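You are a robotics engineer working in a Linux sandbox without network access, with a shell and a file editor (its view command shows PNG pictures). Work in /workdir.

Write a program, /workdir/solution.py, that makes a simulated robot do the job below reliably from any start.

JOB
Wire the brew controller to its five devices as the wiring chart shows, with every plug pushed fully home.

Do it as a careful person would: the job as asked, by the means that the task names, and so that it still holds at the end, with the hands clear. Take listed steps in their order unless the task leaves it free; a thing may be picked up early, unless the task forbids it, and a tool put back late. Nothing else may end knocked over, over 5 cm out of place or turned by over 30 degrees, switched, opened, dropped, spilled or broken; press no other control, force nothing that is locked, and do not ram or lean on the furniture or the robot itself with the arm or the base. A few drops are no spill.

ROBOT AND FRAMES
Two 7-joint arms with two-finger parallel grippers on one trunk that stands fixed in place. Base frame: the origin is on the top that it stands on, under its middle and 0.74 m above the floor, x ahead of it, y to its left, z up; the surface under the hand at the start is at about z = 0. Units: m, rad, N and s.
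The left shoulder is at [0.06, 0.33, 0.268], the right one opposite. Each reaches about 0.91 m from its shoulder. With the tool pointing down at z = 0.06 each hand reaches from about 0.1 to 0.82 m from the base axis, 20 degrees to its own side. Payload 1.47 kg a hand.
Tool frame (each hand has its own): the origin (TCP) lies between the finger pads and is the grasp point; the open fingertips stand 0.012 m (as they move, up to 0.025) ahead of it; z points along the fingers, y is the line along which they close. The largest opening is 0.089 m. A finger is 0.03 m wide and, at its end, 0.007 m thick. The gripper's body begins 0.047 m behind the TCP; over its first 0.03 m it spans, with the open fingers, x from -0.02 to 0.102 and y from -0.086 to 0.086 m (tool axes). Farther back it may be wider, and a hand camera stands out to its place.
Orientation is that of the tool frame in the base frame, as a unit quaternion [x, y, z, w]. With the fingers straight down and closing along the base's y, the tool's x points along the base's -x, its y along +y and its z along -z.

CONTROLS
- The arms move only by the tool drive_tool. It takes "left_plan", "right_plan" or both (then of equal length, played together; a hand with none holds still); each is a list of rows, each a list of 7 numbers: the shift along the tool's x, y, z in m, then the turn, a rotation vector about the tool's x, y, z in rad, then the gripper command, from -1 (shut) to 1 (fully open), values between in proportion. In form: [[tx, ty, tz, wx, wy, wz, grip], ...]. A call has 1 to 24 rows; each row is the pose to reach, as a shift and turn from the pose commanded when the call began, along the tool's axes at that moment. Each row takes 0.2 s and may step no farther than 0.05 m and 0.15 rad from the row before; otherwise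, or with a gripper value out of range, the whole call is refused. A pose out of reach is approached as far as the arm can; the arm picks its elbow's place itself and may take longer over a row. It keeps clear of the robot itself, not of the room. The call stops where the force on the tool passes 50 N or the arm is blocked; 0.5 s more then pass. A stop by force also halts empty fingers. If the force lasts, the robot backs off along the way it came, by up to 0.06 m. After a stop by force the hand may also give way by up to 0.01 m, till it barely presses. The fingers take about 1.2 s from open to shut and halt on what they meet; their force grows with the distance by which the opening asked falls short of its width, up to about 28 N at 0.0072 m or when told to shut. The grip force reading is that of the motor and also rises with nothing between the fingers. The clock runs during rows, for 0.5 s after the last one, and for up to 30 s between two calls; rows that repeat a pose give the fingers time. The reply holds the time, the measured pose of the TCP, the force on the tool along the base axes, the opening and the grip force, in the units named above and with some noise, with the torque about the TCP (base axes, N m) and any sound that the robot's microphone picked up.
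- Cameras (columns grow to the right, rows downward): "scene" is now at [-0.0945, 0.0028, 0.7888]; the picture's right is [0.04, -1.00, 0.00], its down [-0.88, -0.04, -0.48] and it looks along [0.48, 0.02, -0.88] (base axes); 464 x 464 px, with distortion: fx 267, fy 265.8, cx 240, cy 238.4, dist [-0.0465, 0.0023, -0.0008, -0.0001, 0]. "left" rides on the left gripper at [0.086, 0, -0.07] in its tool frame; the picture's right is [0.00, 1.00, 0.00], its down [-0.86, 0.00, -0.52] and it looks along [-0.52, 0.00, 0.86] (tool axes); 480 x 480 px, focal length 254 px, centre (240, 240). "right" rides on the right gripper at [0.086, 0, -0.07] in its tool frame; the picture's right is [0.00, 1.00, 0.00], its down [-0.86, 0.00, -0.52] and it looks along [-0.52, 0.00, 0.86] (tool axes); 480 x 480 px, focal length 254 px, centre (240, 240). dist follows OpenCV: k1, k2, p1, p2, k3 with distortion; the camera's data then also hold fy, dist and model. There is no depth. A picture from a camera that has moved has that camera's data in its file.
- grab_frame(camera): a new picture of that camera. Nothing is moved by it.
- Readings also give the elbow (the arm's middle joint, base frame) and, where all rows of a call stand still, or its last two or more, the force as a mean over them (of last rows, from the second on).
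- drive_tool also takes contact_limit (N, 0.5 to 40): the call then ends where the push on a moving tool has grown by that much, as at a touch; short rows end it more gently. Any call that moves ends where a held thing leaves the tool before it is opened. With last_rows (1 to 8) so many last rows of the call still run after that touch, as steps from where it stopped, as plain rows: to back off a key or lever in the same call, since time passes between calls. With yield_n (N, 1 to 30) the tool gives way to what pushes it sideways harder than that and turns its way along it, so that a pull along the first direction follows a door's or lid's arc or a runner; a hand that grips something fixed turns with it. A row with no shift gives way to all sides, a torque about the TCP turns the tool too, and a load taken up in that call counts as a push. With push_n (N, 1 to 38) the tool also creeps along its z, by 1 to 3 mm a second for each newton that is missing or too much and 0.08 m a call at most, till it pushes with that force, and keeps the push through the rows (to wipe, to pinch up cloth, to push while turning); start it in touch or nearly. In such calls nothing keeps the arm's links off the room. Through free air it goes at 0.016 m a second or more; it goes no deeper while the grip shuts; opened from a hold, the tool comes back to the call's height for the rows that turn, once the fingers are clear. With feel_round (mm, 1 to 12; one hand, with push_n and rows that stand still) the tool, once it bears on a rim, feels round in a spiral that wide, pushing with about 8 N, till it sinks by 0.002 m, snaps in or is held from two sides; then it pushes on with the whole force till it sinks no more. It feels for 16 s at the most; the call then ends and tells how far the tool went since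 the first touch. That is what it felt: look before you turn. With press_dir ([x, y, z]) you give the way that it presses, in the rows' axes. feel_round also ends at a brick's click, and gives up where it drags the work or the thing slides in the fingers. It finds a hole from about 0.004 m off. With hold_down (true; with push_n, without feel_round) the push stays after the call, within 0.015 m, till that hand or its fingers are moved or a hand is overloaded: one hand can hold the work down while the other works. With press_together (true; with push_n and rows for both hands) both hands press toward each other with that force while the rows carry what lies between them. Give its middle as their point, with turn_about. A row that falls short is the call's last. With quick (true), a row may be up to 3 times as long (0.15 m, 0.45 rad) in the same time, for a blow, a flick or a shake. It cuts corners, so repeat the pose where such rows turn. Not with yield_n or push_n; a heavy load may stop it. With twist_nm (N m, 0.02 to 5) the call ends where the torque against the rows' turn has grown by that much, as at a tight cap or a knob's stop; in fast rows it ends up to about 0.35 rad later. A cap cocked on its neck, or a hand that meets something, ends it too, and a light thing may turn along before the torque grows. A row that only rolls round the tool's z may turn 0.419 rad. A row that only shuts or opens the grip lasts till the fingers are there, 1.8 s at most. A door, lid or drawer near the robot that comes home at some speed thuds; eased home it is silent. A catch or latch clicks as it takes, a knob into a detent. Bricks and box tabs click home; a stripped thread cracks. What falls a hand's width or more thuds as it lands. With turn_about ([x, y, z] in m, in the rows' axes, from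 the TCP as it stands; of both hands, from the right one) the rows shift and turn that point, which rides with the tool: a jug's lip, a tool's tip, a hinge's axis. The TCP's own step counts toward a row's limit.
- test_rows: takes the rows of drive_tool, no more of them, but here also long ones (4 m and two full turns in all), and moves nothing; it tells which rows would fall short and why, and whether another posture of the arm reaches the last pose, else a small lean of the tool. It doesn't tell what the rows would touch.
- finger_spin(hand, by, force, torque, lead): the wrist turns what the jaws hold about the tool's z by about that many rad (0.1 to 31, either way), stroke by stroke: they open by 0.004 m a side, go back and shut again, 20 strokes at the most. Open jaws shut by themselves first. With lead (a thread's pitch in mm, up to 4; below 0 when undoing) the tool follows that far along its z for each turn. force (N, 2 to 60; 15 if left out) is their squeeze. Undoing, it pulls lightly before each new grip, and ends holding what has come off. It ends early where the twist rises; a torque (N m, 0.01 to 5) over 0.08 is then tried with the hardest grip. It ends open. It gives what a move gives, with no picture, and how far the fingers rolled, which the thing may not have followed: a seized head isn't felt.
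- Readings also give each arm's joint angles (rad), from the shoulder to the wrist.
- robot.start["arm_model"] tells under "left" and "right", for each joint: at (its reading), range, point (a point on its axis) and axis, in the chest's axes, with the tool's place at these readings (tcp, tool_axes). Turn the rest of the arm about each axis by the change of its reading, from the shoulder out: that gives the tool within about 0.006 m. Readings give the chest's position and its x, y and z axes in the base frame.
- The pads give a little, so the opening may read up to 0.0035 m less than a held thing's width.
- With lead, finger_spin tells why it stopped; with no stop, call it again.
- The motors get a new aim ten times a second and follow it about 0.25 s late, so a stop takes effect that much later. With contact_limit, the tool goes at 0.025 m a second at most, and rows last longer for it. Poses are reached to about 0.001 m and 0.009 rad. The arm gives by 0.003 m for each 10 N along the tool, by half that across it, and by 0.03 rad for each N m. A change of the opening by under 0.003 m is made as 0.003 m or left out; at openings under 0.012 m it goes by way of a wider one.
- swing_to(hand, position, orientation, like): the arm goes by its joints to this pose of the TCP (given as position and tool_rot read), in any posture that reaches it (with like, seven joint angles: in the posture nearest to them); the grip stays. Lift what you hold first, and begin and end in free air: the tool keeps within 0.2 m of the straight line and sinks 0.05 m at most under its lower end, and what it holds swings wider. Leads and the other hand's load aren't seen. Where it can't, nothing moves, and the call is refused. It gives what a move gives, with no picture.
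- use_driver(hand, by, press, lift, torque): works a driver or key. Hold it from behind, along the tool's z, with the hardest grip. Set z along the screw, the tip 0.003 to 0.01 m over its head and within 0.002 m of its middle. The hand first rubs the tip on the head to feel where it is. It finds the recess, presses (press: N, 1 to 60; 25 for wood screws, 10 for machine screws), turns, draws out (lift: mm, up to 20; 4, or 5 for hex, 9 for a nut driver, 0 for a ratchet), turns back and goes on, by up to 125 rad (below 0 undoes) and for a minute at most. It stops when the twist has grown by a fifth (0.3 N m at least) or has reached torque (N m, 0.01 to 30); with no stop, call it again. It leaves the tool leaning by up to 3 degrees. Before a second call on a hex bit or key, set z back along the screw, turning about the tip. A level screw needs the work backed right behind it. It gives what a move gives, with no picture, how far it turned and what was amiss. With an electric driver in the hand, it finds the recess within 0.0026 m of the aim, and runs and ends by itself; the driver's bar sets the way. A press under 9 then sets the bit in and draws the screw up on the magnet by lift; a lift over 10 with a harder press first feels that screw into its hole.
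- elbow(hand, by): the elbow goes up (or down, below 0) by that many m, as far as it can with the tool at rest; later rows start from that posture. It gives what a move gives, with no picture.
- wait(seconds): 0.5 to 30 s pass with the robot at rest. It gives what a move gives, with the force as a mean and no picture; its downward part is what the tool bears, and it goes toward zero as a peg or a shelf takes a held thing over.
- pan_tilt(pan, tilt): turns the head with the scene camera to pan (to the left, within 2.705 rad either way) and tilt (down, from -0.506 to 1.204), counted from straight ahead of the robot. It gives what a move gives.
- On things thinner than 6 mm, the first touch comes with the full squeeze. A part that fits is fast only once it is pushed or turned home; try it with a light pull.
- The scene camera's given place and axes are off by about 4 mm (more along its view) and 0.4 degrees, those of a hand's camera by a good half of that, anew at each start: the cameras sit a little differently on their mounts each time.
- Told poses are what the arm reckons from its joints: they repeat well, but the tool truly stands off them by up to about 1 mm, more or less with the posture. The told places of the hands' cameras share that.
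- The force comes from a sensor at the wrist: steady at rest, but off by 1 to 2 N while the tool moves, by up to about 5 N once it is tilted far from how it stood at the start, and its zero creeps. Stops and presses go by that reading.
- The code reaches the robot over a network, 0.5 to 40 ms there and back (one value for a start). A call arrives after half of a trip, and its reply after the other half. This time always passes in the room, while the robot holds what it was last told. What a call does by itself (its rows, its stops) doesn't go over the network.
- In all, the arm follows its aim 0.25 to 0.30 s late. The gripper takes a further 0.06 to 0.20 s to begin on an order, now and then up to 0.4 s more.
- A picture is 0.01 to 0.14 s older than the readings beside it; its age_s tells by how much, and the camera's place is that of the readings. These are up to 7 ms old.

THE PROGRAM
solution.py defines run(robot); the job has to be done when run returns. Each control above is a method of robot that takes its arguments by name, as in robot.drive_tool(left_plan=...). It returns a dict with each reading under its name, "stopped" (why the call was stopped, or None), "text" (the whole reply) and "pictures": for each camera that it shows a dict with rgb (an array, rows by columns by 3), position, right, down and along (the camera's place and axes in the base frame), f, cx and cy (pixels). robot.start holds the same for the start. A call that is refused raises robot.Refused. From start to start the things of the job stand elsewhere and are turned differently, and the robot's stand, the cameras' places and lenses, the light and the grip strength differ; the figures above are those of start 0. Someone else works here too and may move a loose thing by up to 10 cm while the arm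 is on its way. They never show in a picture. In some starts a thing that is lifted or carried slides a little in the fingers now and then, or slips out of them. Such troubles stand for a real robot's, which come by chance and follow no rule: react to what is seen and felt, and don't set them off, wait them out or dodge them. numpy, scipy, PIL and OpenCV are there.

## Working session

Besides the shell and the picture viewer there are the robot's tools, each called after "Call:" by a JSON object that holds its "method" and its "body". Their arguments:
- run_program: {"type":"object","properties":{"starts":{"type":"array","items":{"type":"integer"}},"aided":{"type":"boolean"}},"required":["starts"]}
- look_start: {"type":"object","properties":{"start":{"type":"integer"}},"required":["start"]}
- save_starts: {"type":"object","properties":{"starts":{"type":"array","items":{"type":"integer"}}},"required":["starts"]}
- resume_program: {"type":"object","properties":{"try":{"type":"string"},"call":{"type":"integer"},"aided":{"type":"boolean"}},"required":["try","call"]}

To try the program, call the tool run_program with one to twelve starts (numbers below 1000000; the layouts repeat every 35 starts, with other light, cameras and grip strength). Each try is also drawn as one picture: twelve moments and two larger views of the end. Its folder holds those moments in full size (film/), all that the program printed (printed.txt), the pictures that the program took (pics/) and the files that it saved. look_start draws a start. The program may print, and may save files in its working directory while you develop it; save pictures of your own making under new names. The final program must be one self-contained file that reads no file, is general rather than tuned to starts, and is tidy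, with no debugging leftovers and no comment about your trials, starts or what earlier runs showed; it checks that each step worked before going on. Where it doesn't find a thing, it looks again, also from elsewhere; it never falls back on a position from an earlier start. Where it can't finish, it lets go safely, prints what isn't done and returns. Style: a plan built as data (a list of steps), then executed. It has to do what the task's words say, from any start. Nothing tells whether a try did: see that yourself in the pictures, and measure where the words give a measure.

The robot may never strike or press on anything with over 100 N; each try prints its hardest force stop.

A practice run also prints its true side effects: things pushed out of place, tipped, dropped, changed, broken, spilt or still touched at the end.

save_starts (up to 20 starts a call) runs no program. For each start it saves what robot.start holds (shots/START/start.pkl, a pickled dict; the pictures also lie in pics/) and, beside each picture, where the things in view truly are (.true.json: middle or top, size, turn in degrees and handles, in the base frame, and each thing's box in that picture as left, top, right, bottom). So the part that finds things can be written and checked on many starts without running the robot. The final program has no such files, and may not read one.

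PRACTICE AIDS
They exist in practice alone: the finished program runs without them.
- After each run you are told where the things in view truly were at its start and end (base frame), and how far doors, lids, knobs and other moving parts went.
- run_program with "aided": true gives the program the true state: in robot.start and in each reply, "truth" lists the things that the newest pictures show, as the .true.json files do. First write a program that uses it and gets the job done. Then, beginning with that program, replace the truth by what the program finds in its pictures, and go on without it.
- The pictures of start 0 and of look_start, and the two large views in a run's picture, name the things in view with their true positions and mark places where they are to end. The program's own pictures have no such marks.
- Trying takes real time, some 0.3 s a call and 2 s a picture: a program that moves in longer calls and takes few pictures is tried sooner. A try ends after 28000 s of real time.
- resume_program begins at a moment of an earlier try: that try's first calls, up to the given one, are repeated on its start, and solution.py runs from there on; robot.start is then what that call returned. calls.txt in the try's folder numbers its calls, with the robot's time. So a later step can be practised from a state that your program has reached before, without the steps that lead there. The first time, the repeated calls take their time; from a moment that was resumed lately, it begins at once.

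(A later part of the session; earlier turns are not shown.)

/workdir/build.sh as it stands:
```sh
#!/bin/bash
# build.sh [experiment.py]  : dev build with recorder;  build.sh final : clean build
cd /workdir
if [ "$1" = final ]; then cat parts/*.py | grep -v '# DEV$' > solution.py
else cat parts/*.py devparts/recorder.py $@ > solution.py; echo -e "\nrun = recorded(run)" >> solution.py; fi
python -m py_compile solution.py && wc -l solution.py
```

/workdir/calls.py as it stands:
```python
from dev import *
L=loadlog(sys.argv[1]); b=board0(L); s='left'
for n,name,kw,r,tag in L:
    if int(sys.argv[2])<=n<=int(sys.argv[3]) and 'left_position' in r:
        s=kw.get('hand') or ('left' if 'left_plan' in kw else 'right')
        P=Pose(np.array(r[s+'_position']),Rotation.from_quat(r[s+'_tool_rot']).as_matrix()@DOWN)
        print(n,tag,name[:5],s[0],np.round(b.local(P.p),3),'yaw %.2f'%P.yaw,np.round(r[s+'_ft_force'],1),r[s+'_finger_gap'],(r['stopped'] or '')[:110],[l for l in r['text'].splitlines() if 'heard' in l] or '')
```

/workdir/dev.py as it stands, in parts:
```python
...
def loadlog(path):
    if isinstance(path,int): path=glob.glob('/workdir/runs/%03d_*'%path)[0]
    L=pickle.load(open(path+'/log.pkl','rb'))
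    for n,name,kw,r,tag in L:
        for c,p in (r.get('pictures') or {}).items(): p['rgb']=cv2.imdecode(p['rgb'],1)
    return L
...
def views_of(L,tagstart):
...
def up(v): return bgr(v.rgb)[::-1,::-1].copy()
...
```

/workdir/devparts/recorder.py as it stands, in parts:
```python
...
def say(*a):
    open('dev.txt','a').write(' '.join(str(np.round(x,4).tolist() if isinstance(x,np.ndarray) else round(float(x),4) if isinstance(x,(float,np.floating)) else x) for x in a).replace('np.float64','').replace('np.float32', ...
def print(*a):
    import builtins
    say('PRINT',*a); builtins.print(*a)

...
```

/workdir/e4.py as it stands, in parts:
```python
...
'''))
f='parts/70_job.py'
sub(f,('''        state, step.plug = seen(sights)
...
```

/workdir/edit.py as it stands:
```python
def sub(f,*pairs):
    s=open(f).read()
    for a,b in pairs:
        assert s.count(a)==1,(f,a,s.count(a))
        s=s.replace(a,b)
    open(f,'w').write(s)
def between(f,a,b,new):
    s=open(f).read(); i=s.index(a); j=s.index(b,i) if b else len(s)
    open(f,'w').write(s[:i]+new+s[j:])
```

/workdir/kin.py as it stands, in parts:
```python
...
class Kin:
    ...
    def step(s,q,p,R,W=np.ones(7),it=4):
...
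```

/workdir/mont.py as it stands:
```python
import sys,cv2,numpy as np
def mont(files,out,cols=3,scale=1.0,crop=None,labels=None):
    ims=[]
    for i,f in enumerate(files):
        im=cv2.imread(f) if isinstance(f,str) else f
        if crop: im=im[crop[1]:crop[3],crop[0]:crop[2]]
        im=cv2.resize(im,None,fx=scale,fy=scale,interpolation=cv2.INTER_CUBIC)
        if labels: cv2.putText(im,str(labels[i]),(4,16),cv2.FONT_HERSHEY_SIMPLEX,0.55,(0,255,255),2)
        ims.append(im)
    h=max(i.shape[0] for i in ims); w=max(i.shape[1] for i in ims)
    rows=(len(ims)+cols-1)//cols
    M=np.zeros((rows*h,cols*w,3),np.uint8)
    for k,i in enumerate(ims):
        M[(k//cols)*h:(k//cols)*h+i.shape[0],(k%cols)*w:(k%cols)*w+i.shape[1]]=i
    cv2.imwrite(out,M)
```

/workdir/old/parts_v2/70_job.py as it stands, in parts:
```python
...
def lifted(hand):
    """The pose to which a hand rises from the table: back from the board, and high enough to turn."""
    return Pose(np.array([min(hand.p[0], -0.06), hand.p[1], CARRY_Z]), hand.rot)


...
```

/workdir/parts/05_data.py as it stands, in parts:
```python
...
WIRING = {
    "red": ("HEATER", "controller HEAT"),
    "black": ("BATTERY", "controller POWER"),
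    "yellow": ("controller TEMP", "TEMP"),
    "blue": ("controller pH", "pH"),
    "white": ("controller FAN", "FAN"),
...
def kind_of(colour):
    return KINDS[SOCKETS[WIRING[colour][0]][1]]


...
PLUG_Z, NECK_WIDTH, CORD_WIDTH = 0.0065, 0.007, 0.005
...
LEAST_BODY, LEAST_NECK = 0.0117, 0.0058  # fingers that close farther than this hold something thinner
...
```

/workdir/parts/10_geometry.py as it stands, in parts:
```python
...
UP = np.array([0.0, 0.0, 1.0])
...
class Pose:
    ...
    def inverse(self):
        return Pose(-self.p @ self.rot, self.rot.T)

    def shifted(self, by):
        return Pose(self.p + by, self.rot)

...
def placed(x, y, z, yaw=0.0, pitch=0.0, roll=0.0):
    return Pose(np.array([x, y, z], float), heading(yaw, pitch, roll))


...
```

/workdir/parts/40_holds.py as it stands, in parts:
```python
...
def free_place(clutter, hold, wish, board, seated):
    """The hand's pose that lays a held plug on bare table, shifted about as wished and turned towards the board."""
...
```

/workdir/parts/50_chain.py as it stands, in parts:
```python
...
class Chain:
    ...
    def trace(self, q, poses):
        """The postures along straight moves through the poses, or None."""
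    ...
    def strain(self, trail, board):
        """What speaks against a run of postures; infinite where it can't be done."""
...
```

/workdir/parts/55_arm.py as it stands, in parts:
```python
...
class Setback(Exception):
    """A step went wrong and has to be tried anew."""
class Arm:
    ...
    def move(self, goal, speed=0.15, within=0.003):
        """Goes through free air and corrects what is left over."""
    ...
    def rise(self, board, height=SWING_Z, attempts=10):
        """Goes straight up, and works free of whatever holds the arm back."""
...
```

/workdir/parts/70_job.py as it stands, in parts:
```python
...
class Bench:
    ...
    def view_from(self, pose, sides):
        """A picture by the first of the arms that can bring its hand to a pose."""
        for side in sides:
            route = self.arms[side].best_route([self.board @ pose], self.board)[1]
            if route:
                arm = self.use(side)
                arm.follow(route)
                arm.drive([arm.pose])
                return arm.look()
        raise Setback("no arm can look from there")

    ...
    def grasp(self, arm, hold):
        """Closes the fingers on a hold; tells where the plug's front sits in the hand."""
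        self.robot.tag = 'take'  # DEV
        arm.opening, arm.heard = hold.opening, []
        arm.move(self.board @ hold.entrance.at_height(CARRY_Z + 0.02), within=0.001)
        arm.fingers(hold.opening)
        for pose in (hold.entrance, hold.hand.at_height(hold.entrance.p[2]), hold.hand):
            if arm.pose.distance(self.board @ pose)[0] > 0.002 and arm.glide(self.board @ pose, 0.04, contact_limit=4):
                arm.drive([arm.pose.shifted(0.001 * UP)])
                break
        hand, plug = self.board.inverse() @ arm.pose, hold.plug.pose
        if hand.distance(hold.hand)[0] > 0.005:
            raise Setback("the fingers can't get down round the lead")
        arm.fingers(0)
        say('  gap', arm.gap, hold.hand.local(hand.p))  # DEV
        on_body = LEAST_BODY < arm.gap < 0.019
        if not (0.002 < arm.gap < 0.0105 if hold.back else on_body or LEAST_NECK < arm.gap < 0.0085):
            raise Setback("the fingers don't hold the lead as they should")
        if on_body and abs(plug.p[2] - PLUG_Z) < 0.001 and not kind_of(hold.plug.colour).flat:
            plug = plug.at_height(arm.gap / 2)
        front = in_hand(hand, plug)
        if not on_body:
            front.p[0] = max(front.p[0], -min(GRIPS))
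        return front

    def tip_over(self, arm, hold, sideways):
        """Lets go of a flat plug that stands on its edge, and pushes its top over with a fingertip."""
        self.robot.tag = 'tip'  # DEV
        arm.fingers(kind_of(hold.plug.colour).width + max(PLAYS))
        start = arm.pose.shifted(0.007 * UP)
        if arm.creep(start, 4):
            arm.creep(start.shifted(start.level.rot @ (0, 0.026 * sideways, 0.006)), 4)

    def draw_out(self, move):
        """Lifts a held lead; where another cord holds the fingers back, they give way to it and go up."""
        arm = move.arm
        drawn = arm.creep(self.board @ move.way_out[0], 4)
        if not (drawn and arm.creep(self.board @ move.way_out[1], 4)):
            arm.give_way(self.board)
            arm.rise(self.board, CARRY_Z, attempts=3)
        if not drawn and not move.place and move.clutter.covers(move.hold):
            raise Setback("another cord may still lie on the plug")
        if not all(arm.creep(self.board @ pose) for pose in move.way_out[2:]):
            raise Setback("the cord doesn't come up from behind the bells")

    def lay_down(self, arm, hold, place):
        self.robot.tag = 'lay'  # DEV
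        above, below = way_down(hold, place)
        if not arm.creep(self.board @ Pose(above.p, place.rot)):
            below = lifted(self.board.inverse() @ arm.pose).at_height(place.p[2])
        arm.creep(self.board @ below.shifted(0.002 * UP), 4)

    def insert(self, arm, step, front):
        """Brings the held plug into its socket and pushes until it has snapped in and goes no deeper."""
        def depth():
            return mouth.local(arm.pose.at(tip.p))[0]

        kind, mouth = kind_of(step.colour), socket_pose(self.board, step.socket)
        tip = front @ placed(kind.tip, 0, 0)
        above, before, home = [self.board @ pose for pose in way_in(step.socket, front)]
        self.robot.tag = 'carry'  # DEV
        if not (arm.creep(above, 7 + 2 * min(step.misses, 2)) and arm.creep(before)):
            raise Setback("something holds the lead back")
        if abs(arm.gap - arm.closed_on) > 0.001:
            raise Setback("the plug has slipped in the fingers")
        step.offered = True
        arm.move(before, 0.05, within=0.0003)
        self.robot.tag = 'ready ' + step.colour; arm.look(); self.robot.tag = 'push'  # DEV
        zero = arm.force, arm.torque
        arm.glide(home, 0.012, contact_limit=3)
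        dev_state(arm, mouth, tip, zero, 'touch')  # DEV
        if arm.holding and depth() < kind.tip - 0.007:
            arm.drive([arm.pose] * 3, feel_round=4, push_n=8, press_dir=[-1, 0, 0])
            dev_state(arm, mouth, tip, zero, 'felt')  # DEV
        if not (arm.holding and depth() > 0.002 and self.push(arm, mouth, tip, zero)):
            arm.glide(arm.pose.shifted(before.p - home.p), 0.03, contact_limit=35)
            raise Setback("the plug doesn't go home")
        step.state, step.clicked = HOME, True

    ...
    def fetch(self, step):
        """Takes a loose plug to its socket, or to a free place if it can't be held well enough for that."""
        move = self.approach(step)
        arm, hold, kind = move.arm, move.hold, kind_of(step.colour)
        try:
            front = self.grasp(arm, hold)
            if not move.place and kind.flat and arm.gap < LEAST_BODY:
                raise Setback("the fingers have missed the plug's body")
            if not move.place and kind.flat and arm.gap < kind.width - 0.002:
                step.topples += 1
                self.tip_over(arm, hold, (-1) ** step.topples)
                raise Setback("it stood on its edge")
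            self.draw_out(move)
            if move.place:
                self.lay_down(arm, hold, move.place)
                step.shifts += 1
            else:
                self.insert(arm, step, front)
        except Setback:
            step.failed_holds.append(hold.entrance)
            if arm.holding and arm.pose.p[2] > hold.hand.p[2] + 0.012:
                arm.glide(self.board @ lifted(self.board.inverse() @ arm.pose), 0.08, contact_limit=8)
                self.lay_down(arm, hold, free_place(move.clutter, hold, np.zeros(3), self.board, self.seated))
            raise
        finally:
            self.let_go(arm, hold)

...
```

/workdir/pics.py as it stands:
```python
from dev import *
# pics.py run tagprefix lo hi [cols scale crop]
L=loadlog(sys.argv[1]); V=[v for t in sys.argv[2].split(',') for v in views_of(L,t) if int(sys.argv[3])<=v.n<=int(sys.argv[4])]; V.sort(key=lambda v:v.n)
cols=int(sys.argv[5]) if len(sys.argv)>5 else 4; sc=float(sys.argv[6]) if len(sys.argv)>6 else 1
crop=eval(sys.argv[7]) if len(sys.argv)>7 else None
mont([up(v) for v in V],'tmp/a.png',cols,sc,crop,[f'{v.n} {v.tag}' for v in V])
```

```bash
cd /workdir && python - <<'E'
from edit import *
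f='parts/70_job.py'
between(f,'    def tip_over(','    def draw_out(','')
sub(f,
('''    def insert(self, arm, step, front):''',
'''    def lay_flat(self, move, step, front):
        """Lays down a flat plug that has rolled: away from its mate, which untwists the cord, and tipped over."""
        arm, outwards = move.arm, 1 if step.socket == WIRING[step.colour][0] else -1
        place = free_place(move.clutter, move.hold, np.array([-0.03, 0.06 * outwards, 0]), self.board, self.seated)
        for lean in np.array([0.75, 0.55, 0]) * outwards * (-1) ** (step.topples // 2):
            tipped = (place @ front @ placed(0, 0, 0, roll=lean) @ front.inverse()).shifted(0.012 * UP)
            trail = arm.chain.trace(arm.joints, [self.board @ pose for pose in (lifted(tipped), tipped)])
            if arm.chain.strain(trail, self.board) < np.inf:
                break
        say('  lay flat', lean, tipped.p)  # DEV
        step.topples += 1
        self.lay_down(arm, move.hold, tipped)

    def insert(self, arm, step, front):'''),
('''        on_body = LEAST_BODY < arm.gap < 0.019
''','''        on_body = LEAST_BODY < arm.gap < np.hypot(kind.width, 2 * PLUG_Z) + 0.0005
'''),
('''        hand, plug = self.board.inverse() @ arm.pose, hold.plug.pose
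''','''        hand, plug, kind = self.board.inverse() @ arm.pose, hold.plug.pose, kind_of(hold.plug.colour)
'''),
('''and not kind_of(hold.plug.colour).flat:
            plug = plug''','''and not kind.flat:
            plug = plug'''),
('''            if not move.place and kind.flat and arm.gap < kind.width - 0.002:
                step.topples += 1
                self.tip_over(arm, hold, (-1) ** step.topples)
                raise Setback("it stood on its edge")
            self.draw_out(move)
            if move.place:
                self.lay_down(arm, hold, move.place)
                step.shifts += 1
''','''            self.draw_out(move)
            if move.place:
                self.lay_down(arm, hold, move.place)
                step.shifts += 1
            elif kind.flat and abs(arm.gap - kind.width) > 0.0015:
                self.lay_flat(move, step, front)
'''))
E
./mkresume2.sh 034_start168 "['FAN']" "[]"; grep -n "" runs/034_start168/calls.txt | sed -n '330,420p' | cut -c1-150 | awk 'NR%3==0'
```

```text
1734 solution.py
332:332 556.0 s drive_tool
335:335 563.3 s drive_tool
338:338 577.0 s drive_tool
341:341 579.2 s drive_tool
344:344 589.3 s drive_tool
347:347 591.5 s drive_tool
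350:350 593.8 s drive_tool
353:353 596.1 s drive_tool
356:356 608.8 s swing_to
359:359 611.8 s grab_frame
362:362 614.6 s grab_frame
365:365 620.1 s drive_tool
368:368 625.1 s drive_tool
371:371 630.2 s swing_to
374:374 634.3 s swing_to
377:377 639.2 s drive_tool
380:380 642.8 s drive_tool
383:383 649.4 s drive_tool
386:386 659.5 s drive_tool
389:389 662.9 s drive_tool
392:392 666.2 s drive_tool
395:395 684.9 s drive_tool
398:398 687.2 s drive_tool
401:401 689.5 s drive_tool
404:404 701.9 s swing_to
407:407 706.2 s drive_tool
410:410 709.0 s drive_tool
413:413 713.8 s swing_to
416:416 717.8 s swing_to
419:419 721.5 s grab_frame
```

Call:
{"method": "resume_program", "body": {"try": "034_start168", "call": 603}}

```text
start 168: the program ran to its end; ended at 1303 s after 151 calls; force stops 0; side effects: none; picture: runs/037_start168/film.png
truly, at the start (base frame, m): red lead middle [0.246, 0.343, 0.003]; red plug middle [0.375, 0.312, 0.007], turned -118.0 degrees; red plug middle [0.343, 0.252, 0.007], turned -118.0 degrees; black lead middle [0.331, 0.212, 0.003]; black plug middle [0.467, 0.214, 0.007], turned -110.0 degrees; black plug middle [0.444, 0.151, 0.007], turned -110.0 degrees; blue lead middle [0.349, 0.03, 0.003]; blue plug middle [0.48, 0.066, 0.007], turned -89.0 degrees; blue plug middle [0.48, -0.002, 0.007], turned -89.0 degrees; white lead middle [0.24, -0.001, 0.004]; white plug middle [0.365, 0.047, 0.007], turned -82.0 degrees; white plug middle [0.371, -0.021, 0.007], turned -84.0 degrees; yellow lead middle [0.296, -0.177, 0.003]; yellow plug middle [0.396, -0.086, 0.007], turned -63.0 degrees; yellow plug middle [0.427, -0.147, 0.007], turned -63.0 degrees; airlock bell middle [0.445, 0.435, 0.019], turned -90.0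 degrees
truly, at the end (base frame, m): red lead middle [0.376, 0.173, 0.02]; red plug middle [0.502, 0.228, 0.042], turned -90.0 degrees; red plug middle [0.502, 0.124, 0.042], turned -90.0 degrees; black lead middle [0.391, 0.208, 0.02]; black plug middle [0.501, 0.34, 0.042], turned -90.0 degrees; black plug middle [0.502, 0.087, 0.042], turned -90.0 degrees; blue lead middle [0.392, -0.116, 0.021]; blue plug middle [0.504, 0.013, 0.042], turned -90.0 degrees; blue plug middle [0.504, -0.252, 0.042], turned -91.0 degrees; white lead middle [0.378, -0.05, 0.018]; white plug middle [0.501, -0.024, 0.042], turned -90.0 degrees; white plug middle [0.501, -0.102, 0.043], turned -90.0 degrees; yellow lead middle [0.387, -0.067, 0.02]; yellow plug middle [0.504, 0.05, 0.042], turned -90.0 degrees; yellow plug middle [0.504, -0.182, 0.042], turned -90.0 degrees; airlock bell middle [0.355, 0.435, 0.019], turned -90.0 degrees
All ten plugs are home.
```

```bash
cd /workdir && cut -c1-200 runs/037_start168/dev.txt; python calls.py runs/037_start168 24 42 | cut -c1-200; python pics.py runs/037_start168 side,close 10 150 5 0.65
```

```text
== 11 white FAN [-0.1213, -0.1439] 1.1  unseen []
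  choose 17 left cost 0.46 mess 0.00 grip -0.023    pitch -0.13 to None
  choose 23 left cost 0.33 mess 0.00 grip -0.023    pitch -0.13 to None
  gap 0.0127 [-0.0002, 0.0003, -0.0004]
  lay flat -0.0 [-0.2038, -0.2298, 0.04]
SEATED 33 ['HEATER', 'controller HEAT', 'BATTERY', 'controller POWER', 'controller TEMP', 'TEMP', 'controller pH', 'pH', 'controller FAN']
== 44 white FAN [-0.1918, -0.2372] -0.08  unseen []
  choose 61 right cost 0.98 mess 0.00 grip -0.020    pitch -0.00 to None
  choose 65 right cost 0.94 mess 0.00 grip -0.020     to None
  gap 0.0127 [0.0004, 0.0001, 0.0001]
  lay flat -0.75 [-0.2044, -0.2486, 0.0342]
SEATED 75 ['HEATER', 'controller HEAT', 'BATTERY', 'controller POWER', 'controller TEMP', 'TEMP', 'controller pH', 'pH', 'controller FAN']
== 86 white FAN [-0.1918, -0.3161] -1.01  unseen []
  choose 101 right cost 0.80 mess 0.00 grip -0.024    pitch -0.49 to None
  choose 108 right cost 0.60 mess 0.00 grip -0.024    pitch -0.46 to None
  gap 0.0172 [0.0005, 0.0008, 0.0002]
   touch [0.5, -0.2, -0.4] [-0.0, 0.2, -0.0] [-0.1, 0.3, 0.2] 
   felt [4.1, -0.1, 2.0] [-0.3, 2.4, -0.2] [-1.7, 0.2, 0.1] 
   pushed [9.4, 0.0, 1.8] [-0.0, 0.0, 0.2] [-26.1, -1.7, 5.0] ['heard: snap']
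SEATED 138 ['HEATER', 'controller HEAT', 'BATTERY', 'controller POWER', 'controller TEMP', 'TEMP', 'controller pH', 'pH', 'controller FAN', 'FAN']
seat 149 ('HEATER', -0.0005, 0.86) ('controller HEAT', -0.0005, 0.84) ('BATTERY', -0.0005, 0.72) ('controller POWER', -0.0015, 0.57) ('controller TEMP', 0.0025, 0.68) ('TEMP', 0.0025, 0.75) ('controll
PRINT All ten plugs are home.
24 take drive l [-0.129 -0.16   0.11 ] yaw 1.09 [ 0.   0.2 -0.7] 0.0289  
25 take drive l [-0.129 -0.16   0.11 ] yaw 1.09 [-0.1  0.3 -0.7] 0.0289  
26 take drive l [-0.13  -0.159  0.028] yaw 1.10 [-0.3  0.3 -0.9] 0.0289  
27 take drive l [-0.13  -0.159  0.028] yaw 1.10 [-0.3  0.2 -0.9] 0.0127  
28 take drive l [-0.142 -0.182  0.029] yaw 1.10 [ 0.   0.3 -0.9] 0.0127  
29 take drive l [-0.141 -0.182  0.091] yaw 1.10 [-0.2  0.  -0.9] 0.0127  
30 lay drive l [-0.205 -0.232  0.09 ] yaw -0.00 [ 0.1  0.2 -0.6] 0.0133  
31 lay drive l [-0.205 -0.232  0.042] yaw -0.00 [-0.3  0.1 -0.6] 0.0133  
32 letgo drive l [-0.205 -0.232  0.042] yaw -0.00 [-0.3  0.3 -0.5] 0.026  
33 letgo drive l [-0.205 -0.232  0.27 ] yaw -0.00 [-0.3  0.1 -0.8] 0.026  
34 survey swing l [-0.047  0.002  0.226] yaw 0.01 [-0.4  0.3 -1.2] 0.026  
35 survey swing l [-0.036  0.249  0.24 ] yaw -0.00 [-0.6 -0.1 -0.6] 0.026  
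36 survey drive l [-0.035  0.249  0.24 ] yaw -0.00 [-0.3  0.  -0.8] 0.026  
38 survey swing l [-0.033 -0.001  0.24 ] yaw 0.00 [-0.4  0.1 -0.8] 0.026  
39 survey drive l [-0.033 -0.001  0.24 ] yaw 0.00 [-0.3  0.3 -0.7] 0.026  
41 survey swing l [-0.133  0.347  0.391] yaw 0.80 [-0.1  0.  -0.9] 0.026  
42 survey swing r [-0.031 -0.251  0.24 ] yaw -0.00 [ 0.  -0.8  0.3] 0.022  
```

View /workdir/tmp/a.png

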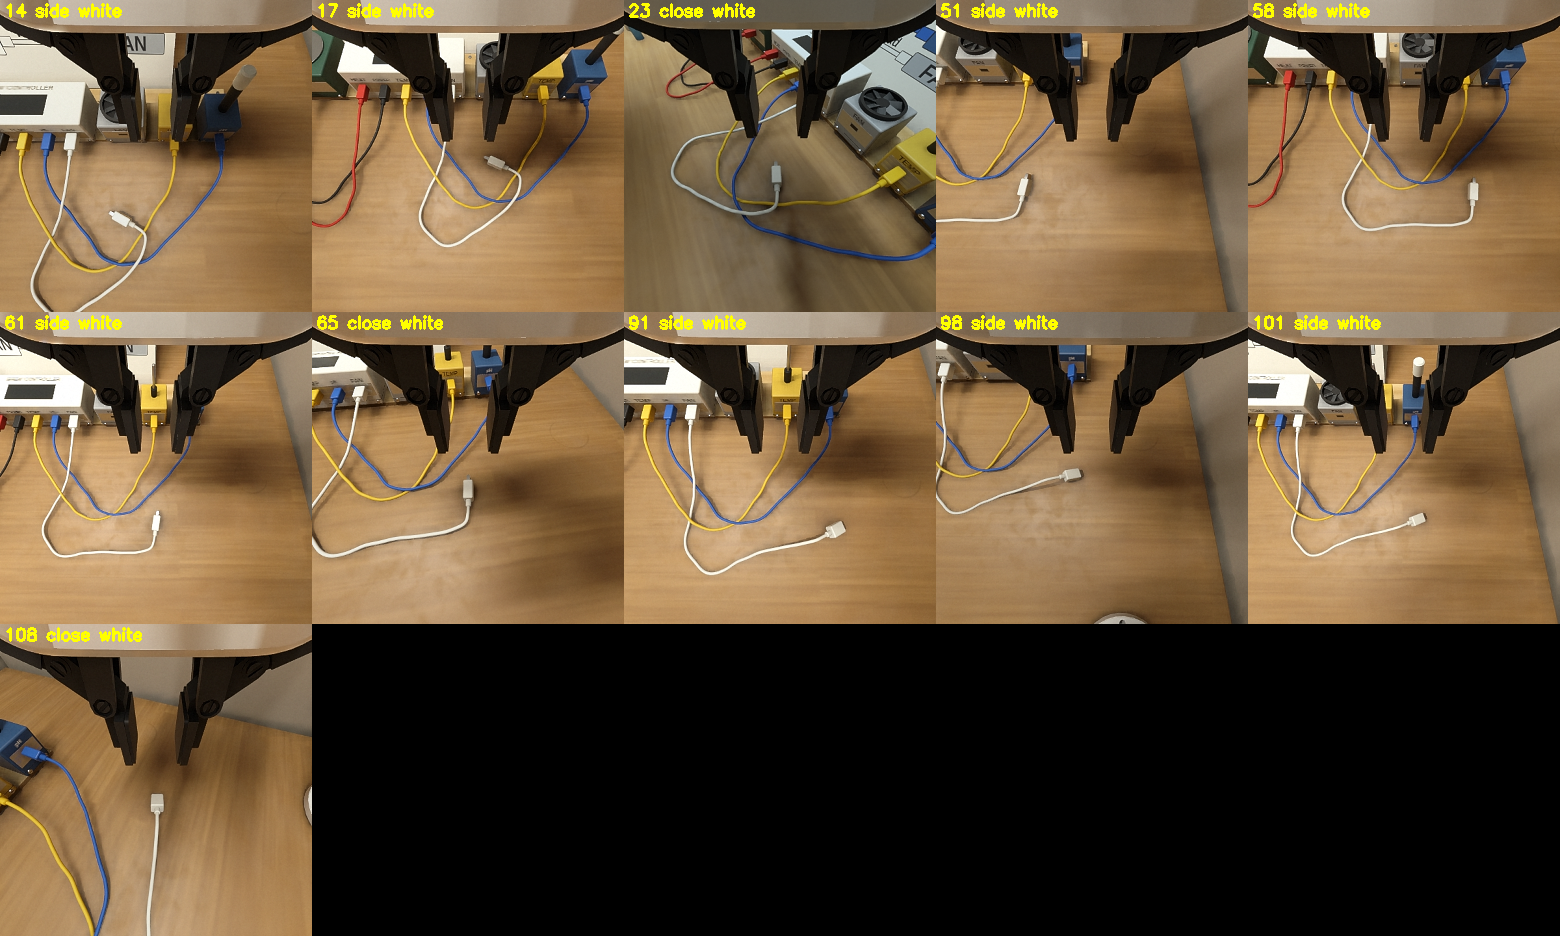

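```bash
cd /workdir && python - <<'E'
from edit import *
f='parts/70_job.py'
between(f,'        place = free_place(move.clutter, move.hold, np.array([-0.03','    def insert(','''        for aside, lean in ((0.06, 0.75), (0.06, 0.55), (0.06, 0), (0, 0.75), (0, 0.55), (0, 0)):
            wish, roll = np.array([-0.03, aside * outwards, 0]), lean * outwards * (-1) ** (step.topples // 2)
            place = free_place(move.clutter, move.hold, wish, self.board, self.seated)
            tipped = (place @ front @ placed(0, 0, 0, roll=roll) @ front.inverse()).shifted(0.016 * lean * UP)
            trail = arm.chain.trace(arm.joints, [self.board @ pose for pose in (lifted(tipped), tipped)])
            if arm.chain.strain(trail, self.board) < np.inf:
                break
        say('  lay flat', aside, roll, tipped.p)  # DEV
        step.topples += lean > 0
        self.lay_down(arm, move.hold, tipped)

''')
E
./mkresume2.sh 034_start168 "['FAN']" "[]"; python - <<'E'
L=[l.split() for l in open('/workdir/runs/034_start168/calls.txt')]
s=''.join({'drive_tool':'d','swing_to':'s','grab_frame':'G'}.get(l[-1],'?') for l in L if l[0].isdigit())
print(L[0],L[1],len(s))
for i in range(300,len(s),50): print(i,s[i:i+50])
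E
```

```text
1735 solution.py
['1', '3.1', 's', 'swing_to'] ['2', '5.0', 's', 'swing_to'] 1292
300 ssssdGssssssdGsssdGssdGsdGsddGdddddddddddddddddddd
350 dddddssdGsdGssdGsdGssdGsssddGddddddddddddddddddddd
400 dddsssdGsdGssdGssdGssdGssddGdddddddddddddddddddddd
450 ddddddsdGsdGssdGsdGsdGsssddGdddddddddddddssdGsdGss
500 dGsdGsdGssddGdddddddddddddddddddddddddddssdGsdGssd
550 GsdGsdGsssddGddddddddddddddddddddddddddddddddddddd
600 dddssdGsdGssdGsdGsdGsdGsssddGddddddddddddddddddddd
650 dddddddddddddddddddddddssdGsdGssdGsdGsdGsdGsssddGd
700 ddddddssdGsdGssdGsdGsdGsdGsssddGdddddddddddddddddd
750 ddddddddddddddddddddddddddssdGsdGssdGsdGsdGsdGsssd
800 dGddddddssdGsdGssdGsdGsdGsdGsssddGddddddddssdGsdGs
850 sdGsdGsdGsdGsssddGdddddddddddddddddddddddddddddddd
900 dddddddddssdGsdGssdGsdGsdGsdGsssddGddddddddddddddd
950 dddddddddddddddddddddddddddssdGsdGssdGsdGsdGsdGsss
1000 ddGddddddddssdGsdGssdGsdGsdGsdGsssddGddddddddddddd
1050 ddddddddddddddddddddddddddddssdGsdGssdGsdGsdGsdGss
1100 sddGddddddddddddddddddddddddddddddddddddssdGsdGssd
1150 GsssssssdGsdGssssssdGsdGssdGsdGsdGssdGssdGsdGsdGsd
1200 GssdGsssssdGsssdGssssssdGsssdGsdGsdGsdGsdGsdGssdGs
1250 ssssssdGssdGsssdGssssssdGsdGssdGssdGssdGss
```

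Call:
{"method": "resume_program", "body": {"try": "034_start168", "call": 540}}

```text
start 168: the program ran to its end; ended at 1304 s after 196 calls; force stops 0; side effects: none; picture: runs/038_start168/film.png
truly, at the start (base frame, m): red lead middle [0.246, 0.343, 0.003]; red plug middle [0.375, 0.312, 0.007], turned -118.0 degrees; red plug middle [0.343, 0.252, 0.007], turned -118.0 degrees; black lead middle [0.331, 0.212, 0.003]; black plug middle [0.467, 0.214, 0.007], turned -110.0 degrees; black plug middle [0.444, 0.151, 0.007], turned -110.0 degrees; blue lead middle [0.349, 0.03, 0.003]; blue plug middle [0.48, 0.066, 0.007], turned -89.0 degrees; blue plug middle [0.48, -0.002, 0.007], turned -89.0 degrees; white lead middle [0.24, -0.001, 0.004]; white plug middle [0.365, 0.047, 0.007], turned -82.0 degrees; white plug middle [0.371, -0.021, 0.007], turned -84.0 degrees; yellow lead middle [0.296, -0.177, 0.003]; yellow plug middle [0.396, -0.086, 0.007], turned -63.0 degrees; yellow plug middle [0.427, -0.147, 0.007], turned -63.0 degrees; airlock bell middle [0.445, 0.435, 0.019], turned -90.0 degrees
truly, at the end (base frame, m): red lead middle [0.376, 0.173, 0.02]; red plug middle [0.502, 0.228, 0.042], turned -90.0 degrees; red plug middle [0.502, 0.124, 0.042], turned -90.0 degrees; black lead middle [0.391, 0.208, 0.02]; black plug middle [0.501, 0.34, 0.042], turned -90.0 degrees; black plug middle [0.502, 0.087, 0.042], turned -90.0 degrees; blue lead middle [0.392, -0.118, 0.021]; blue plug middle [0.504, 0.013, 0.042], turned -90.0 degrees; blue plug middle [0.504, -0.252, 0.042], turned -91.0 degrees; white lead middle [0.379, -0.047, 0.018]; white plug middle [0.501, -0.024, 0.042], turned -90.0 degrees;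 white plug middle [0.501, -0.102, 0.043], turned -90.0 degrees; yellow lead middle [0.387, -0.064, 0.02]; yellow plug middle [0.504, 0.05, 0.042], turned -90.0 degrees; yellow plug middle [0.504, -0.182, 0.042], turned -90.0 degrees; airlock bell middle [0.355, 0.435, 0.019], turned -90.0 degrees
The white plug for FAN needs another try: the plug doesn't go home.
All ten plugs are home.
```

```bash
cd /workdir && cut -c1-200 runs/038_start168/dev.txt; python pics.py runs/038_start168 close,ready 10 200 5 0.65; sed -n '/def lay_flat/,/def insert/p' parts/70_job.py
```

```text
== 11 white FAN [-0.1362, -0.1539] 1.14  unseen []
  choose 17 left cost 2.04 mess 0.06 grip -0.023  (0.015, 0.0, 0.0)  pitch -0.13 to None
  choose 23 left cost 1.84 mess 0.04 grip -0.023  (0.015, 0.0, 0.0)  pitch -0.16 to None
  gap 0.0133 [-0.0007, -0.0001, 0.0003]
  lay flat 0 0 [-0.1435, -0.1449, 0.028]
SEATED 35 ['HEATER', 'controller HEAT', 'BATTERY', 'controller POWER', 'controller TEMP', 'TEMP', 'controller pH', 'pH', 'controller FAN']
== 46 white FAN [-0.1285, -0.1462] -0.0  unseen []
  choose 55 right cost 0.27 mess 0.01 grip -0.022    pitch -0.09 to None
  choose 59 right cost 0.20 mess 0.01 grip -0.022    pitch -0.10 to None
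  gap 0.0133 [-0.0005, 0.0, -0.0001]
  lay flat 0.06 -0.75 [-0.2053, -0.2184, 0.0348]
SEATED 69 ['HEATER', 'controller HEAT', 'BATTERY', 'controller POWER', 'controller TEMP', 'TEMP', 'controller pH', 'pH', 'controller FAN']
== 80 white FAN [-0.2093, -0.2747] -1.03  unseen []
  choose 95 right cost 0.80 mess 0.00 grip -0.024    pitch -0.50 to None
  choose 102 right cost 0.61 mess 0.00 grip -0.024    pitch -0.49 to None
  gap 0.0172 [-0.0006, 0.0002, 0.0003]
   touch [-0.4, 0.9, -0.6] [-0.0, -0.1, 0.1] [-1.5, 0.3, 0.7] 
   felt [1.9, -0.4, 4.0] [1.7, 0.5, 0.6] [-1.7, 0.5, 0.6] 
PRINT The white plug for FAN needs another try: the plug doesn't go home.
== 134 white FAN [-0.1988, -0.2752] -1.03  unseen []
  choose 149 right cost 0.69 mess 0.00 grip -0.024    pitch -0.52 to None
  choose 156 right cost 0.52 mess 0.00 grip -0.024    pitch -0.50 to None
  gap 0.0168 [0.0001, -0.0008, 0.0001]
   touch [0.9, -0.0, 2.0] [0.2, -0.2, -0.2] [-2.3, -0.3, 2.8] 
   felt [4.3, 0.1, 2.0] [1.0, 1.5, 0.7] [-11.1, -0.3, -3.3] 
   pushed [9.2, 0.3, 1.8] [0.2, -0.1, 0.1] [-23.9, -1.6, 1.4] ['heard: snap']
SEATED 183 ['HEATER', 'controller HEAT', 'BATTERY', 'controller POWER', 'controller TEMP', 'TEMP', 'controller pH', 'pH', 'controller FAN', 'FAN']
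seat 194 ('HEATER', 0.0005, 0.84) ('controller HEAT', 0.0005, 0.85) ('BATTERY', -0.0005, 0.76) ('controller POWER', -0.0005, 0.62) ('controller TEMP', 0.0035, 0.7) ('TEMP', 0.0035, 0.77) ('controller 
PRINT All ten plugs are home.
    def lay_flat(self, move, step, front):
        """Lays down a flat plug that has rolled: away from its mate, which untwists the cord, and tipped over."""
        arm, outwards = move.arm, 1 if step.socket == WIRING[step.colour][0] else -1
        for aside, lean in ((0.06, 0.75), (0.06, 0.55), (0.06, 0), (0, 0.75), (0, 0.55), (0, 0)):
            wish, roll = np.array([-0.03, aside * outwards, 0]), lean * outwards * (-1) ** (step.topples // 2)
            place = free_place(move.clutter, move.hold, wish, self.board, self.seated)
            tipped = (place @ front @ placed(0, 0, 0, roll=roll) @ front.inverse()).shifted(0.016 * lean * UP)
            trail = arm.chain.trace(arm.joints, [self.board @ pose for pose in (lifted(tipped), tipped)])
            if arm.chain.strain(trail, self.board) < np.inf:
                break
        say('  lay flat', aside, roll, tipped.p)  # DEV
        step.topples += lean > 0
        self.lay_down(arm, move.hold, tipped)

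    def insert(self, arm, step, front):
```

View /workdir/tmp/a.png

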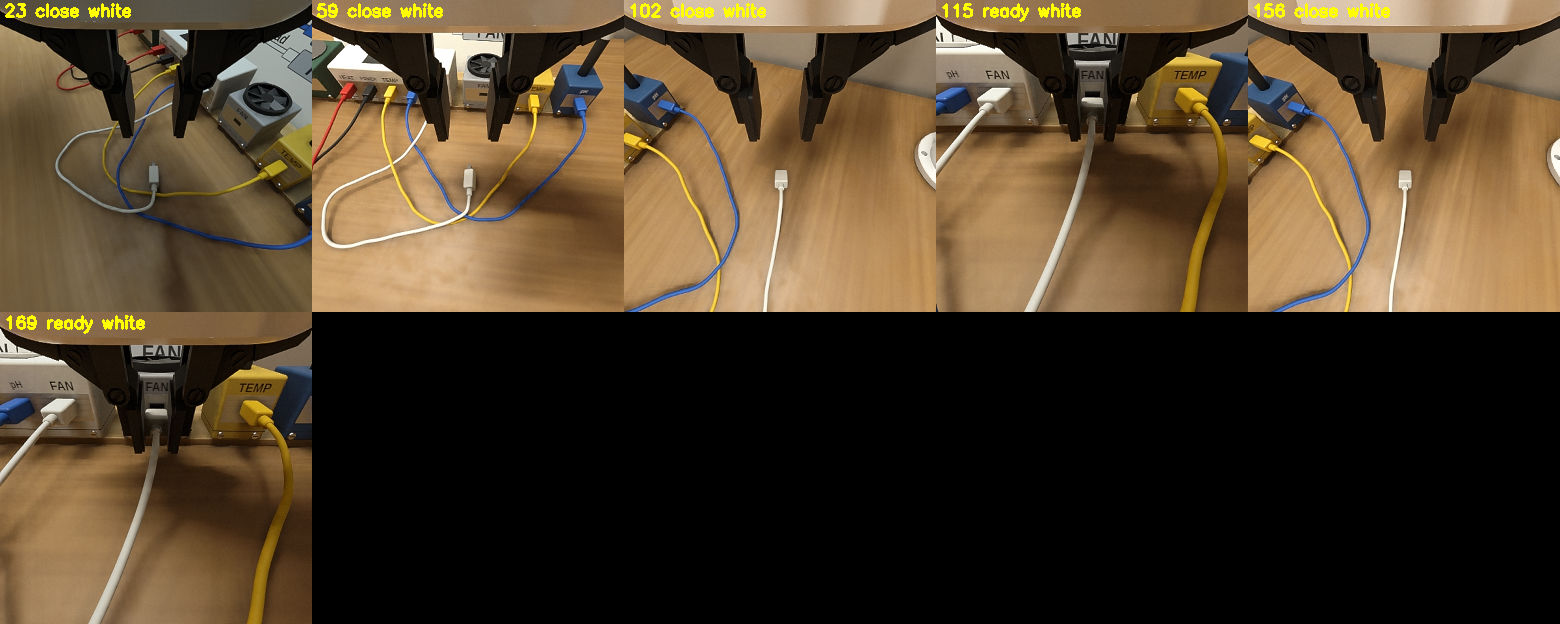

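```bash
cd /workdir && python - <<'E'
L=[l.split() for l in open('/workdir/runs/034_start143/calls.txt')]
s=''.join({'drive_tool':'d','swing_to':'s','grab_frame':'G'}.get(l[-1],'?') for l in L if l[0].isdigit())
for i in range(500,len(s),50): print(i,s[i:i+50])
E
cat runs/034_start143/printed.txt; ls runs/034_start143/pics/*.png | sed 's/.*\///' | sort -n | tr '\n' ' ' | cut -c1500-; sed -n '/^def plug_at/,$p' parts/30_table.py
```

```text
500 ddddddddddddddddddddddddsdGsdGsssdGsdGsssdGsssdGsd
550 dGsddGdddddddsdGsdGsssdGsdGsssdGssssssssdGsdGssssd
600 dGdddddddddddssdGsdGsssdGsdGsssdGsssdGsdGsddGddddd
650 dddddddsdGsdGsssdGssdGsssdGsssdGsdGsddGddddddddddd
700 dsdGsdGsssdGssdGsssdGssdGsdGsddGddddddddddddddsdGs
750 dGsssdGsssdGssdGsdGsddGsddGdddddddddddsdGsdGsssdGs
800 dGsssdGssdGsdGsddGddddddddsdGsdGsssdGsssdGssdGsdGs
850 ddGsddGddddddddddddsdGsdGsssdGsssdGssdGsdGsddGdddd
900 ddddddddddddddddddddddddsdGsdGsssdGs
The red plug for HEATER needs another try: the fingers don't hold the lead as they should.
The red plug for HEATER needs another try: the fingers can't get down round the lead.
All ten plugs are home.
_left.png 858_right.png 861_right.png 866_left.png 870_left.png 873_left.png 877_left.png 889_left.png 892_left.png 897_right.png 902_left.png 906_left.png 909_left.png 913_left.png 917_left.png 933_left.png 936_left.png 941_right.png 946_left.png 950_left.png 953_left.png 957_left.png 989_left.png 992_left.png 997_right.png 
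def plug_at(sights, colour, socket):
    """The plug that sits in a socket, home or not, or None; the sights are laid at the sockets' height."""
    middle = np.array([-BODY / 2, SOCKETS[socket][0], SOCKET_Z])
    sight = min(sights, key=lambda sight: np.linalg.norm(sight.slant(middle)))
    points, weights = outline(kind_of(colour), PLUG_Z * sight.slant(middle))
    rear = points[:, 0] < 0
    spots = middle + mesh(np.arange(-0.016, 0.004, 0.0005), np.arange(-0.002, 0.0021, 0.0005), 0).reshape(-1, 3)
    scores = sight.read(sight.whole[colour], spots[:, None] + points[rear]) @ weights[rear]
    plug = Plug(colour, np.r_[spots[scores.argmax()], 0, 0], scores.max() / weights[rear].clip(0).sum(), sight)
    return plug if plug.score > 0.3 and -plug.pose.p[0] < kind_of(colour).tip else None


def portrait(sights, board, socket):
    """A fine map of the rear of the plug in a socket."""
    y = SOCKETS[socket][0]
    view = min(sights, key=lambda sight: abs(sight.eye[1] - y)).view
    spots = mesh(np.arange(-0.046, -0.008, FINE_CELL), y + np.arange(-0.014, 0.014, FINE_CELL), SOCKET_Z)
    return view.sample(view.project(board.at(spots[:, :, 0])), method=cv2.INTER_CUBIC)


def creepage(then, now, reach=48, rim=12):
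    """How far a plug has come out of its socket between two portraits."""
    match = cv2.matchTemplate(now, then[reach:-rim, rim:-rim], cv2.TM_CCOEFF_NORMED)
    return (reach - match.max(1).argmax()) * FINE_CELL


def pinches(plug):
    """Whether another lead's cord runs right up to the front of a plug that sits in a socket."""
    starts = kind_of(plug.colour).width / 2 + 0.003 * np.arange(4)
    fan = mesh((-1, 1), starts, np.linspace(0, 1.2, 13), np.arange(0.002, 0.026, 0.001))
    side, start, angle, far = np.moveaxis(fan, -1, 0)
    rays = np.stack([-0.002 - far * np.cos(angle), plug.middle[1] + side * (start + far * np.sin(angle)),
                     np.full_like(far, SOCKET_Z)], -1)
    others = [cv2.dilate(layer, disc(3)) for colour, layer in plug.sight.shares.items() if colour != plug.colour]
    return np.percentile([plug.sight.read(layer, rays) for layer in others], 20, axis=-1).max() > 0.85
```

```bash
cd /workdir && ./mkresume2.sh 034_start143 "['HEATER']" "[578]"; ls runs/034_start143/pics/578*
```

```text
1735 solution.py
runs/034_start143/pics/578_left.json
runs/034_start143/pics/578_left.png
```

Call:
{"method": "resume_program", "body": {"try": "034_start143", "call": 868}}

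```text
start 143: the program ran to its end; ended at 1426 s after 2 calls; force stops 0; side effects: none; picture: runs/039_start143/film.png
truly, at the start (base frame, m): red lead middle [0.297, 0.262, 0.005]; red plug middle [0.387, 0.359, 0.007], turned -53.0 degrees; red plug middle [0.421, 0.306, 0.007], turned -57.0 degrees; black lead middle [0.303, 0.259, 0.004]; black plug middle [0.443, 0.252, 0.007], turned -106.0 degrees; black plug middle [0.408, 0.188, 0.007], turned -105.0 degrees; blue lead middle [0.271, 0.131, 0.003]; blue plug middle [0.405, 0.146, 0.007], turned -98.0 degrees; blue plug middle [0.395, 0.078, 0.007], turned -98.0 degrees; white lead middle [0.202, 0.007, 0.003]; white plug middle [0.324, 0.061, 0.007], turned -81.0 degrees; white plug middle [0.334, -0.007, 0.007], turned -81.0 degrees; yellow lead middle [0.241, -0.284, 0.003]; yellow plug middle [0.332, -0.184, 0.007], turned -57.0 degrees; yellow plug middle [0.369, -0.242, 0.007], turned -57.0 degrees; wiring chart middle [0.671, -0.013, 0.133], turned -92.0 degrees
truly, at the end (base frame, m): red lead middle [0.332, 0.202, 0.017]; red plug middle [0.41, 0.345, 0.01], turned -23.0 degrees; red plug middle [0.452, 0.124, 0.042], turned -90.0 degrees; black lead middle [0.349, 0.203, 0.022]; black plug middle [0.449, 0.339, 0.042], turned -87.0 degrees; black plug middle [0.451, 0.087, 0.042], turned -91.0 degrees; blue lead middle [0.377, -0.119, 0.033]; blue plug middle [0.454, 0.013, 0.042], turned -89.0 degrees; blue plug middle [0.454, -0.252, 0.042], turned -90.0 degrees; white lead middle [0.326, -0.069, 0.018]; white plug middle [0.451, -0.024, 0.042], turned -90.0 degrees; white plug middle [0.451, -0.102, 0.042], turned -89.0 degrees; yellow lead middle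 [0.338, -0.068, 0.018]; yellow plug middle [0.454, 0.05, 0.042], turned -90.0 degrees; yellow plug middle [0.454, -0.182, 0.042], turned -90.0 degrees; airlock bell middle [0.395, 0.435, 0.019], turned -90.0 degrees
Looking again: no arm can look from there.
Looking again: no arm can look from there.
Looking again: no arm can look from there.
Looking again: no arm can look from there.
Looking again: no arm can look from there.
Looking again: no arm can look from there.
Not done: the red lead is not in HEATER.
```

```bash
cd /workdir && sed -n 866,872p runs/034_start143/calls.txt && python - <<'E'
from dev import *
L=loadlog('runs/039_start143')
for n,name,kw,r,tag in L:
    print(n,name,r.get('left_position'),r.get('right_position'),r.get('left_finger_gap'))
E
```

```text
866 1410.7 s drive_tool
867 1413.8 s drive_tool
868 1415.0 s drive_tool
869 1425.3 s drive_tool
870 1427.3 s swing_to
871 1428.0 s drive_tool
872 1428.0 s grab_frame
0 start [0.3438, 0.2506, 0.0279] [0.394, -0.2847, 0.3876] 0.0144
1 drive_tool [0.3433, 0.2503, 0.1804] [0.394, -0.2847, 0.3876] 0.0144
2 swing_to [0.3878, 0.3988, 0.3911] [0.394, -0.2846, 0.3877] 0.0144
```

```bash
cd /workdir && python - <<'E'
from edit import *
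sub('parts/70_job.py',('''bring its hand to a pose."""
''','''bring its hand to a pose."""
        self.arms[self.busy].rise(self.board)
'''))
E
./mkresume2.sh 034_start143 "['HEATER']" "[578]"
```

```text
1736 solution.py
```

Call:
{"method": "resume_program", "body": {"try": "034_start143", "call": 868}}

```text
start 143: the program ran to its end; ended at 1821 s after 256 calls; force stops 0; side effects: none; picture: runs/040_start143/film.png
truly, at the start (base frame, m): red lead middle [0.297, 0.262, 0.005]; red plug middle [0.387, 0.359, 0.007], turned -53.0 degrees; red plug middle [0.421, 0.306, 0.007], turned -57.0 degrees; black lead middle [0.303, 0.259, 0.004]; black plug middle [0.443, 0.252, 0.007], turned -106.0 degrees; black plug middle [0.408, 0.188, 0.007], turned -105.0 degrees; blue lead middle [0.271, 0.131, 0.003]; blue plug middle [0.405, 0.146, 0.007], turned -98.0 degrees; blue plug middle [0.395, 0.078, 0.007], turned -98.0 degrees; white lead middle [0.202, 0.007, 0.003]; white plug middle [0.324, 0.061, 0.007], turned -81.0 degrees; white plug middle [0.334, -0.007, 0.007], turned -81.0 degrees; yellow lead middle [0.241, -0.284, 0.003]; yellow plug middle [0.332, -0.184, 0.007], turned -57.0 degrees; yellow plug middle [0.369, -0.242, 0.007], turned -57.0 degrees; wiring chart middle [0.671, -0.013, 0.133], turned -92.0 degrees
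truly, at the end (base frame, m): red lead middle [0.327, 0.17, 0.019]; red plug middle [0.452, 0.228, 0.042], turned -90.0 degrees; red plug middle [0.452, 0.124, 0.042], turned -90.0 degrees; black lead middle [0.356, 0.203, 0.025]; black plug middle [0.451, 0.34, 0.042], turned -91.0 degrees; black plug middle [0.451, 0.087, 0.042], turned -91.0 degrees; blue lead middle [0.377, -0.119, 0.033]; blue plug middle [0.454, 0.013, 0.042], turned -89.0 degrees; blue plug middle [0.454, -0.252, 0.042], turned -90.0 degrees; white lead middle [0.326, -0.069, 0.018]; white plug middle [0.451, -0.024, 0.042], turned -90.0 degrees; white plug middle [0.451, -0.102, 0.042], turned -89.0 degrees; yellow lead middle [0.338, -0.068, 0.018]; yellow plug middle [0.454, 0.05, 0.042], turned -90.0 degrees; yellow plug middle [0.454, -0.182, 0.042], turned -90.0 degrees; airlock bell middle [0.395, 0.435, 0.019], turned -90.0 degrees
The red plug for HEATER needs another try: the fingers can't get down round the lead.
The red plug for HEATER needs another try: the fingers can't get down round the lead.
All ten plugs are home.
```

```bash
cd /workdir && cut -c1-260 runs/040_start143/dev.txt; python pics.py runs/040_start143 survey 1 256 3 1.0 >/dev/null; python - <<'E'
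from dev import *
L=loadlog('runs/040_start143'); V=[v for v in views_of(L,'survey') if v.eye.p[1]>0.2]
print([v.n for v in V])
mont([up(v) for v in (V[0],V[1],V[-1])],'tmp/a.png',3,1.0,None,[str(v.n) for v in (V[0],V[1],V[-1])])
E
```

```text
  crept BATTERY 0.0023
== 12 black BATTERY [-0.0015, 0.289] -0.0 HALF unseen []
  gap 0.0133 [-0.0003, -0.0, -0.0001]
   pushed [13.5, -0.0, -0.5] [0.1, 0.5, 0.1] [-38.8, 0.3, 3.7] 
  snag 38 [-0.0155, 0.2891, 0.0675] [-2.7004, -0.1952, 0.3]
SEATED 40 ['controller HEAT', 'BATTERY', 'controller POWER', 'controller TEMP', 'TEMP', 'controller pH', 'pH', 'controller FAN', 'FAN']
== 51 red HEATER [-0.0503, 0.3081] 1.18  unseen []
  choose 60 left cost 2.83 mess 0.22 grip -0.045 tight (0.0, 0.022, 0.013)  pitch -0.17 to None
  choose 64 left cost 2.64 mess 0.21 grip -0.045 tight (0.0, 0.022, 0.013)  pitch -0.17 to None
PRINT The red plug for HEATER needs another try: the fingers can't get down round the lead.
== 83 red HEATER [-0.0419, 0.2996] 1.2  unseen []
  choose 95 left cost 4.16 mess 0.00 cord 0.214 z 0.001    pitch -0.11 to [-0.163, 0.146]
  choose 99 left cost 4.06 mess 0.00 cord 0.206 z 0.001    pitch -0.10 to [-0.161, 0.148]
  gap 0.0035 [-0.0003, 0.0007, -0.0005]
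SEATED 109 ['controller HEAT', 'BATTERY', 'controller POWER', 'controller TEMP', 'TEMP', 'controller pH', 'pH', 'controller FAN', 'FAN']
== 121 red HEATER [-0.041, 0.2908] 1.09  unseen []
  choose 133 left cost 4.75 mess 0.00 cord 0.206 z 0.001    pitch -0.12 to [-0.168, 0.135]
  choose 137 left cost 4.58 mess 0.00 cord 0.206 z 0.001    pitch -0.07 to [-0.168, 0.135]
  gap 0.0035 [0.0003, 0.0003, -0.0005]
SEATED 147 ['controller HEAT', 'BATTERY', 'controller POWER', 'controller TEMP', 'TEMP', 'controller pH', 'pH', 'controller FAN', 'FAN']
== 159 red HEATER [-0.0448, 0.2785] 1.04  unseen []
  choose 171 left cost 4.80 mess 0.06 cord 0.118 z 0.001    pitch -0.11 to [-0.162, 0.117]
  choose 175 left cost 4.36 mess 0.37 grip -0.044 tight (-0.03, 0.0, 0.0)  pitch -0.12 to None
  choose 179 left cost 4.13 mess 0.33 grip -0.044 tight (-0.03, 0.0, 0.0)  pitch -0.10 to None
PRINT The red plug for HEATER needs another try: the fingers can't get down round the lead.
== 197 red HEATER [-0.0463, 0.2909] 1.1  unseen []
  choose 209 left cost 2.94 mess 0.07 grip -0.043 tight (-0.03, 0.0, 0.0)   to None
  choose 213 left cost 2.72 mess 0.04 grip -0.043 tight (-0.03, 0.0, 0.0)   to None
  gap 0.007 [-0.0003, -0.0001, 0.0006]
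   touch [3.0, 0.0, 0.5] [-0.2, -0.1, -0.2] [3.4, -0.2, -1.6] 
   felt [9.5, 0.0, -0.4] [-1.4, 1.3, -0.3] [-7.5, -0.9, -2.2] 
   pushed [12.0, -0.4, -1.2] [0.2, 0.2, -0.3] [-22.2, -0.9, 3.3] ['heard: snap']
SEATED 240 ['HEATER', 'controller HEAT', 'BATTERY', 'controller POWER', 'controller TEMP', 'TEMP', 'controller pH', 'pH', 'controller FAN', 'FAN']
  doubt 251 controller POWER home in -> not fully home in ((-0.0034999999999999892), (0.524255889834792))
  again home in ((1.3877787807814457e-17), (0.7031242852441604))
seat 255 ('HEATER', 0.0005, 0.84) ('controller HEAT', -0.0005, 0.85) ('BATTERY', 0.0005, 0.78) ('controller POWER', 0.0, 0.7) ('controller TEMP', -0.0015, 0.7) ('TEMP', 0.0035, 0.72) ('controller pH', -0.0015, 0.88) ('pH', -0.0005, 0.89) ('controller FAN', -0.
PRINT All ten plugs are home.
[4, 43, 75, 113, 151, 189, 243]
```

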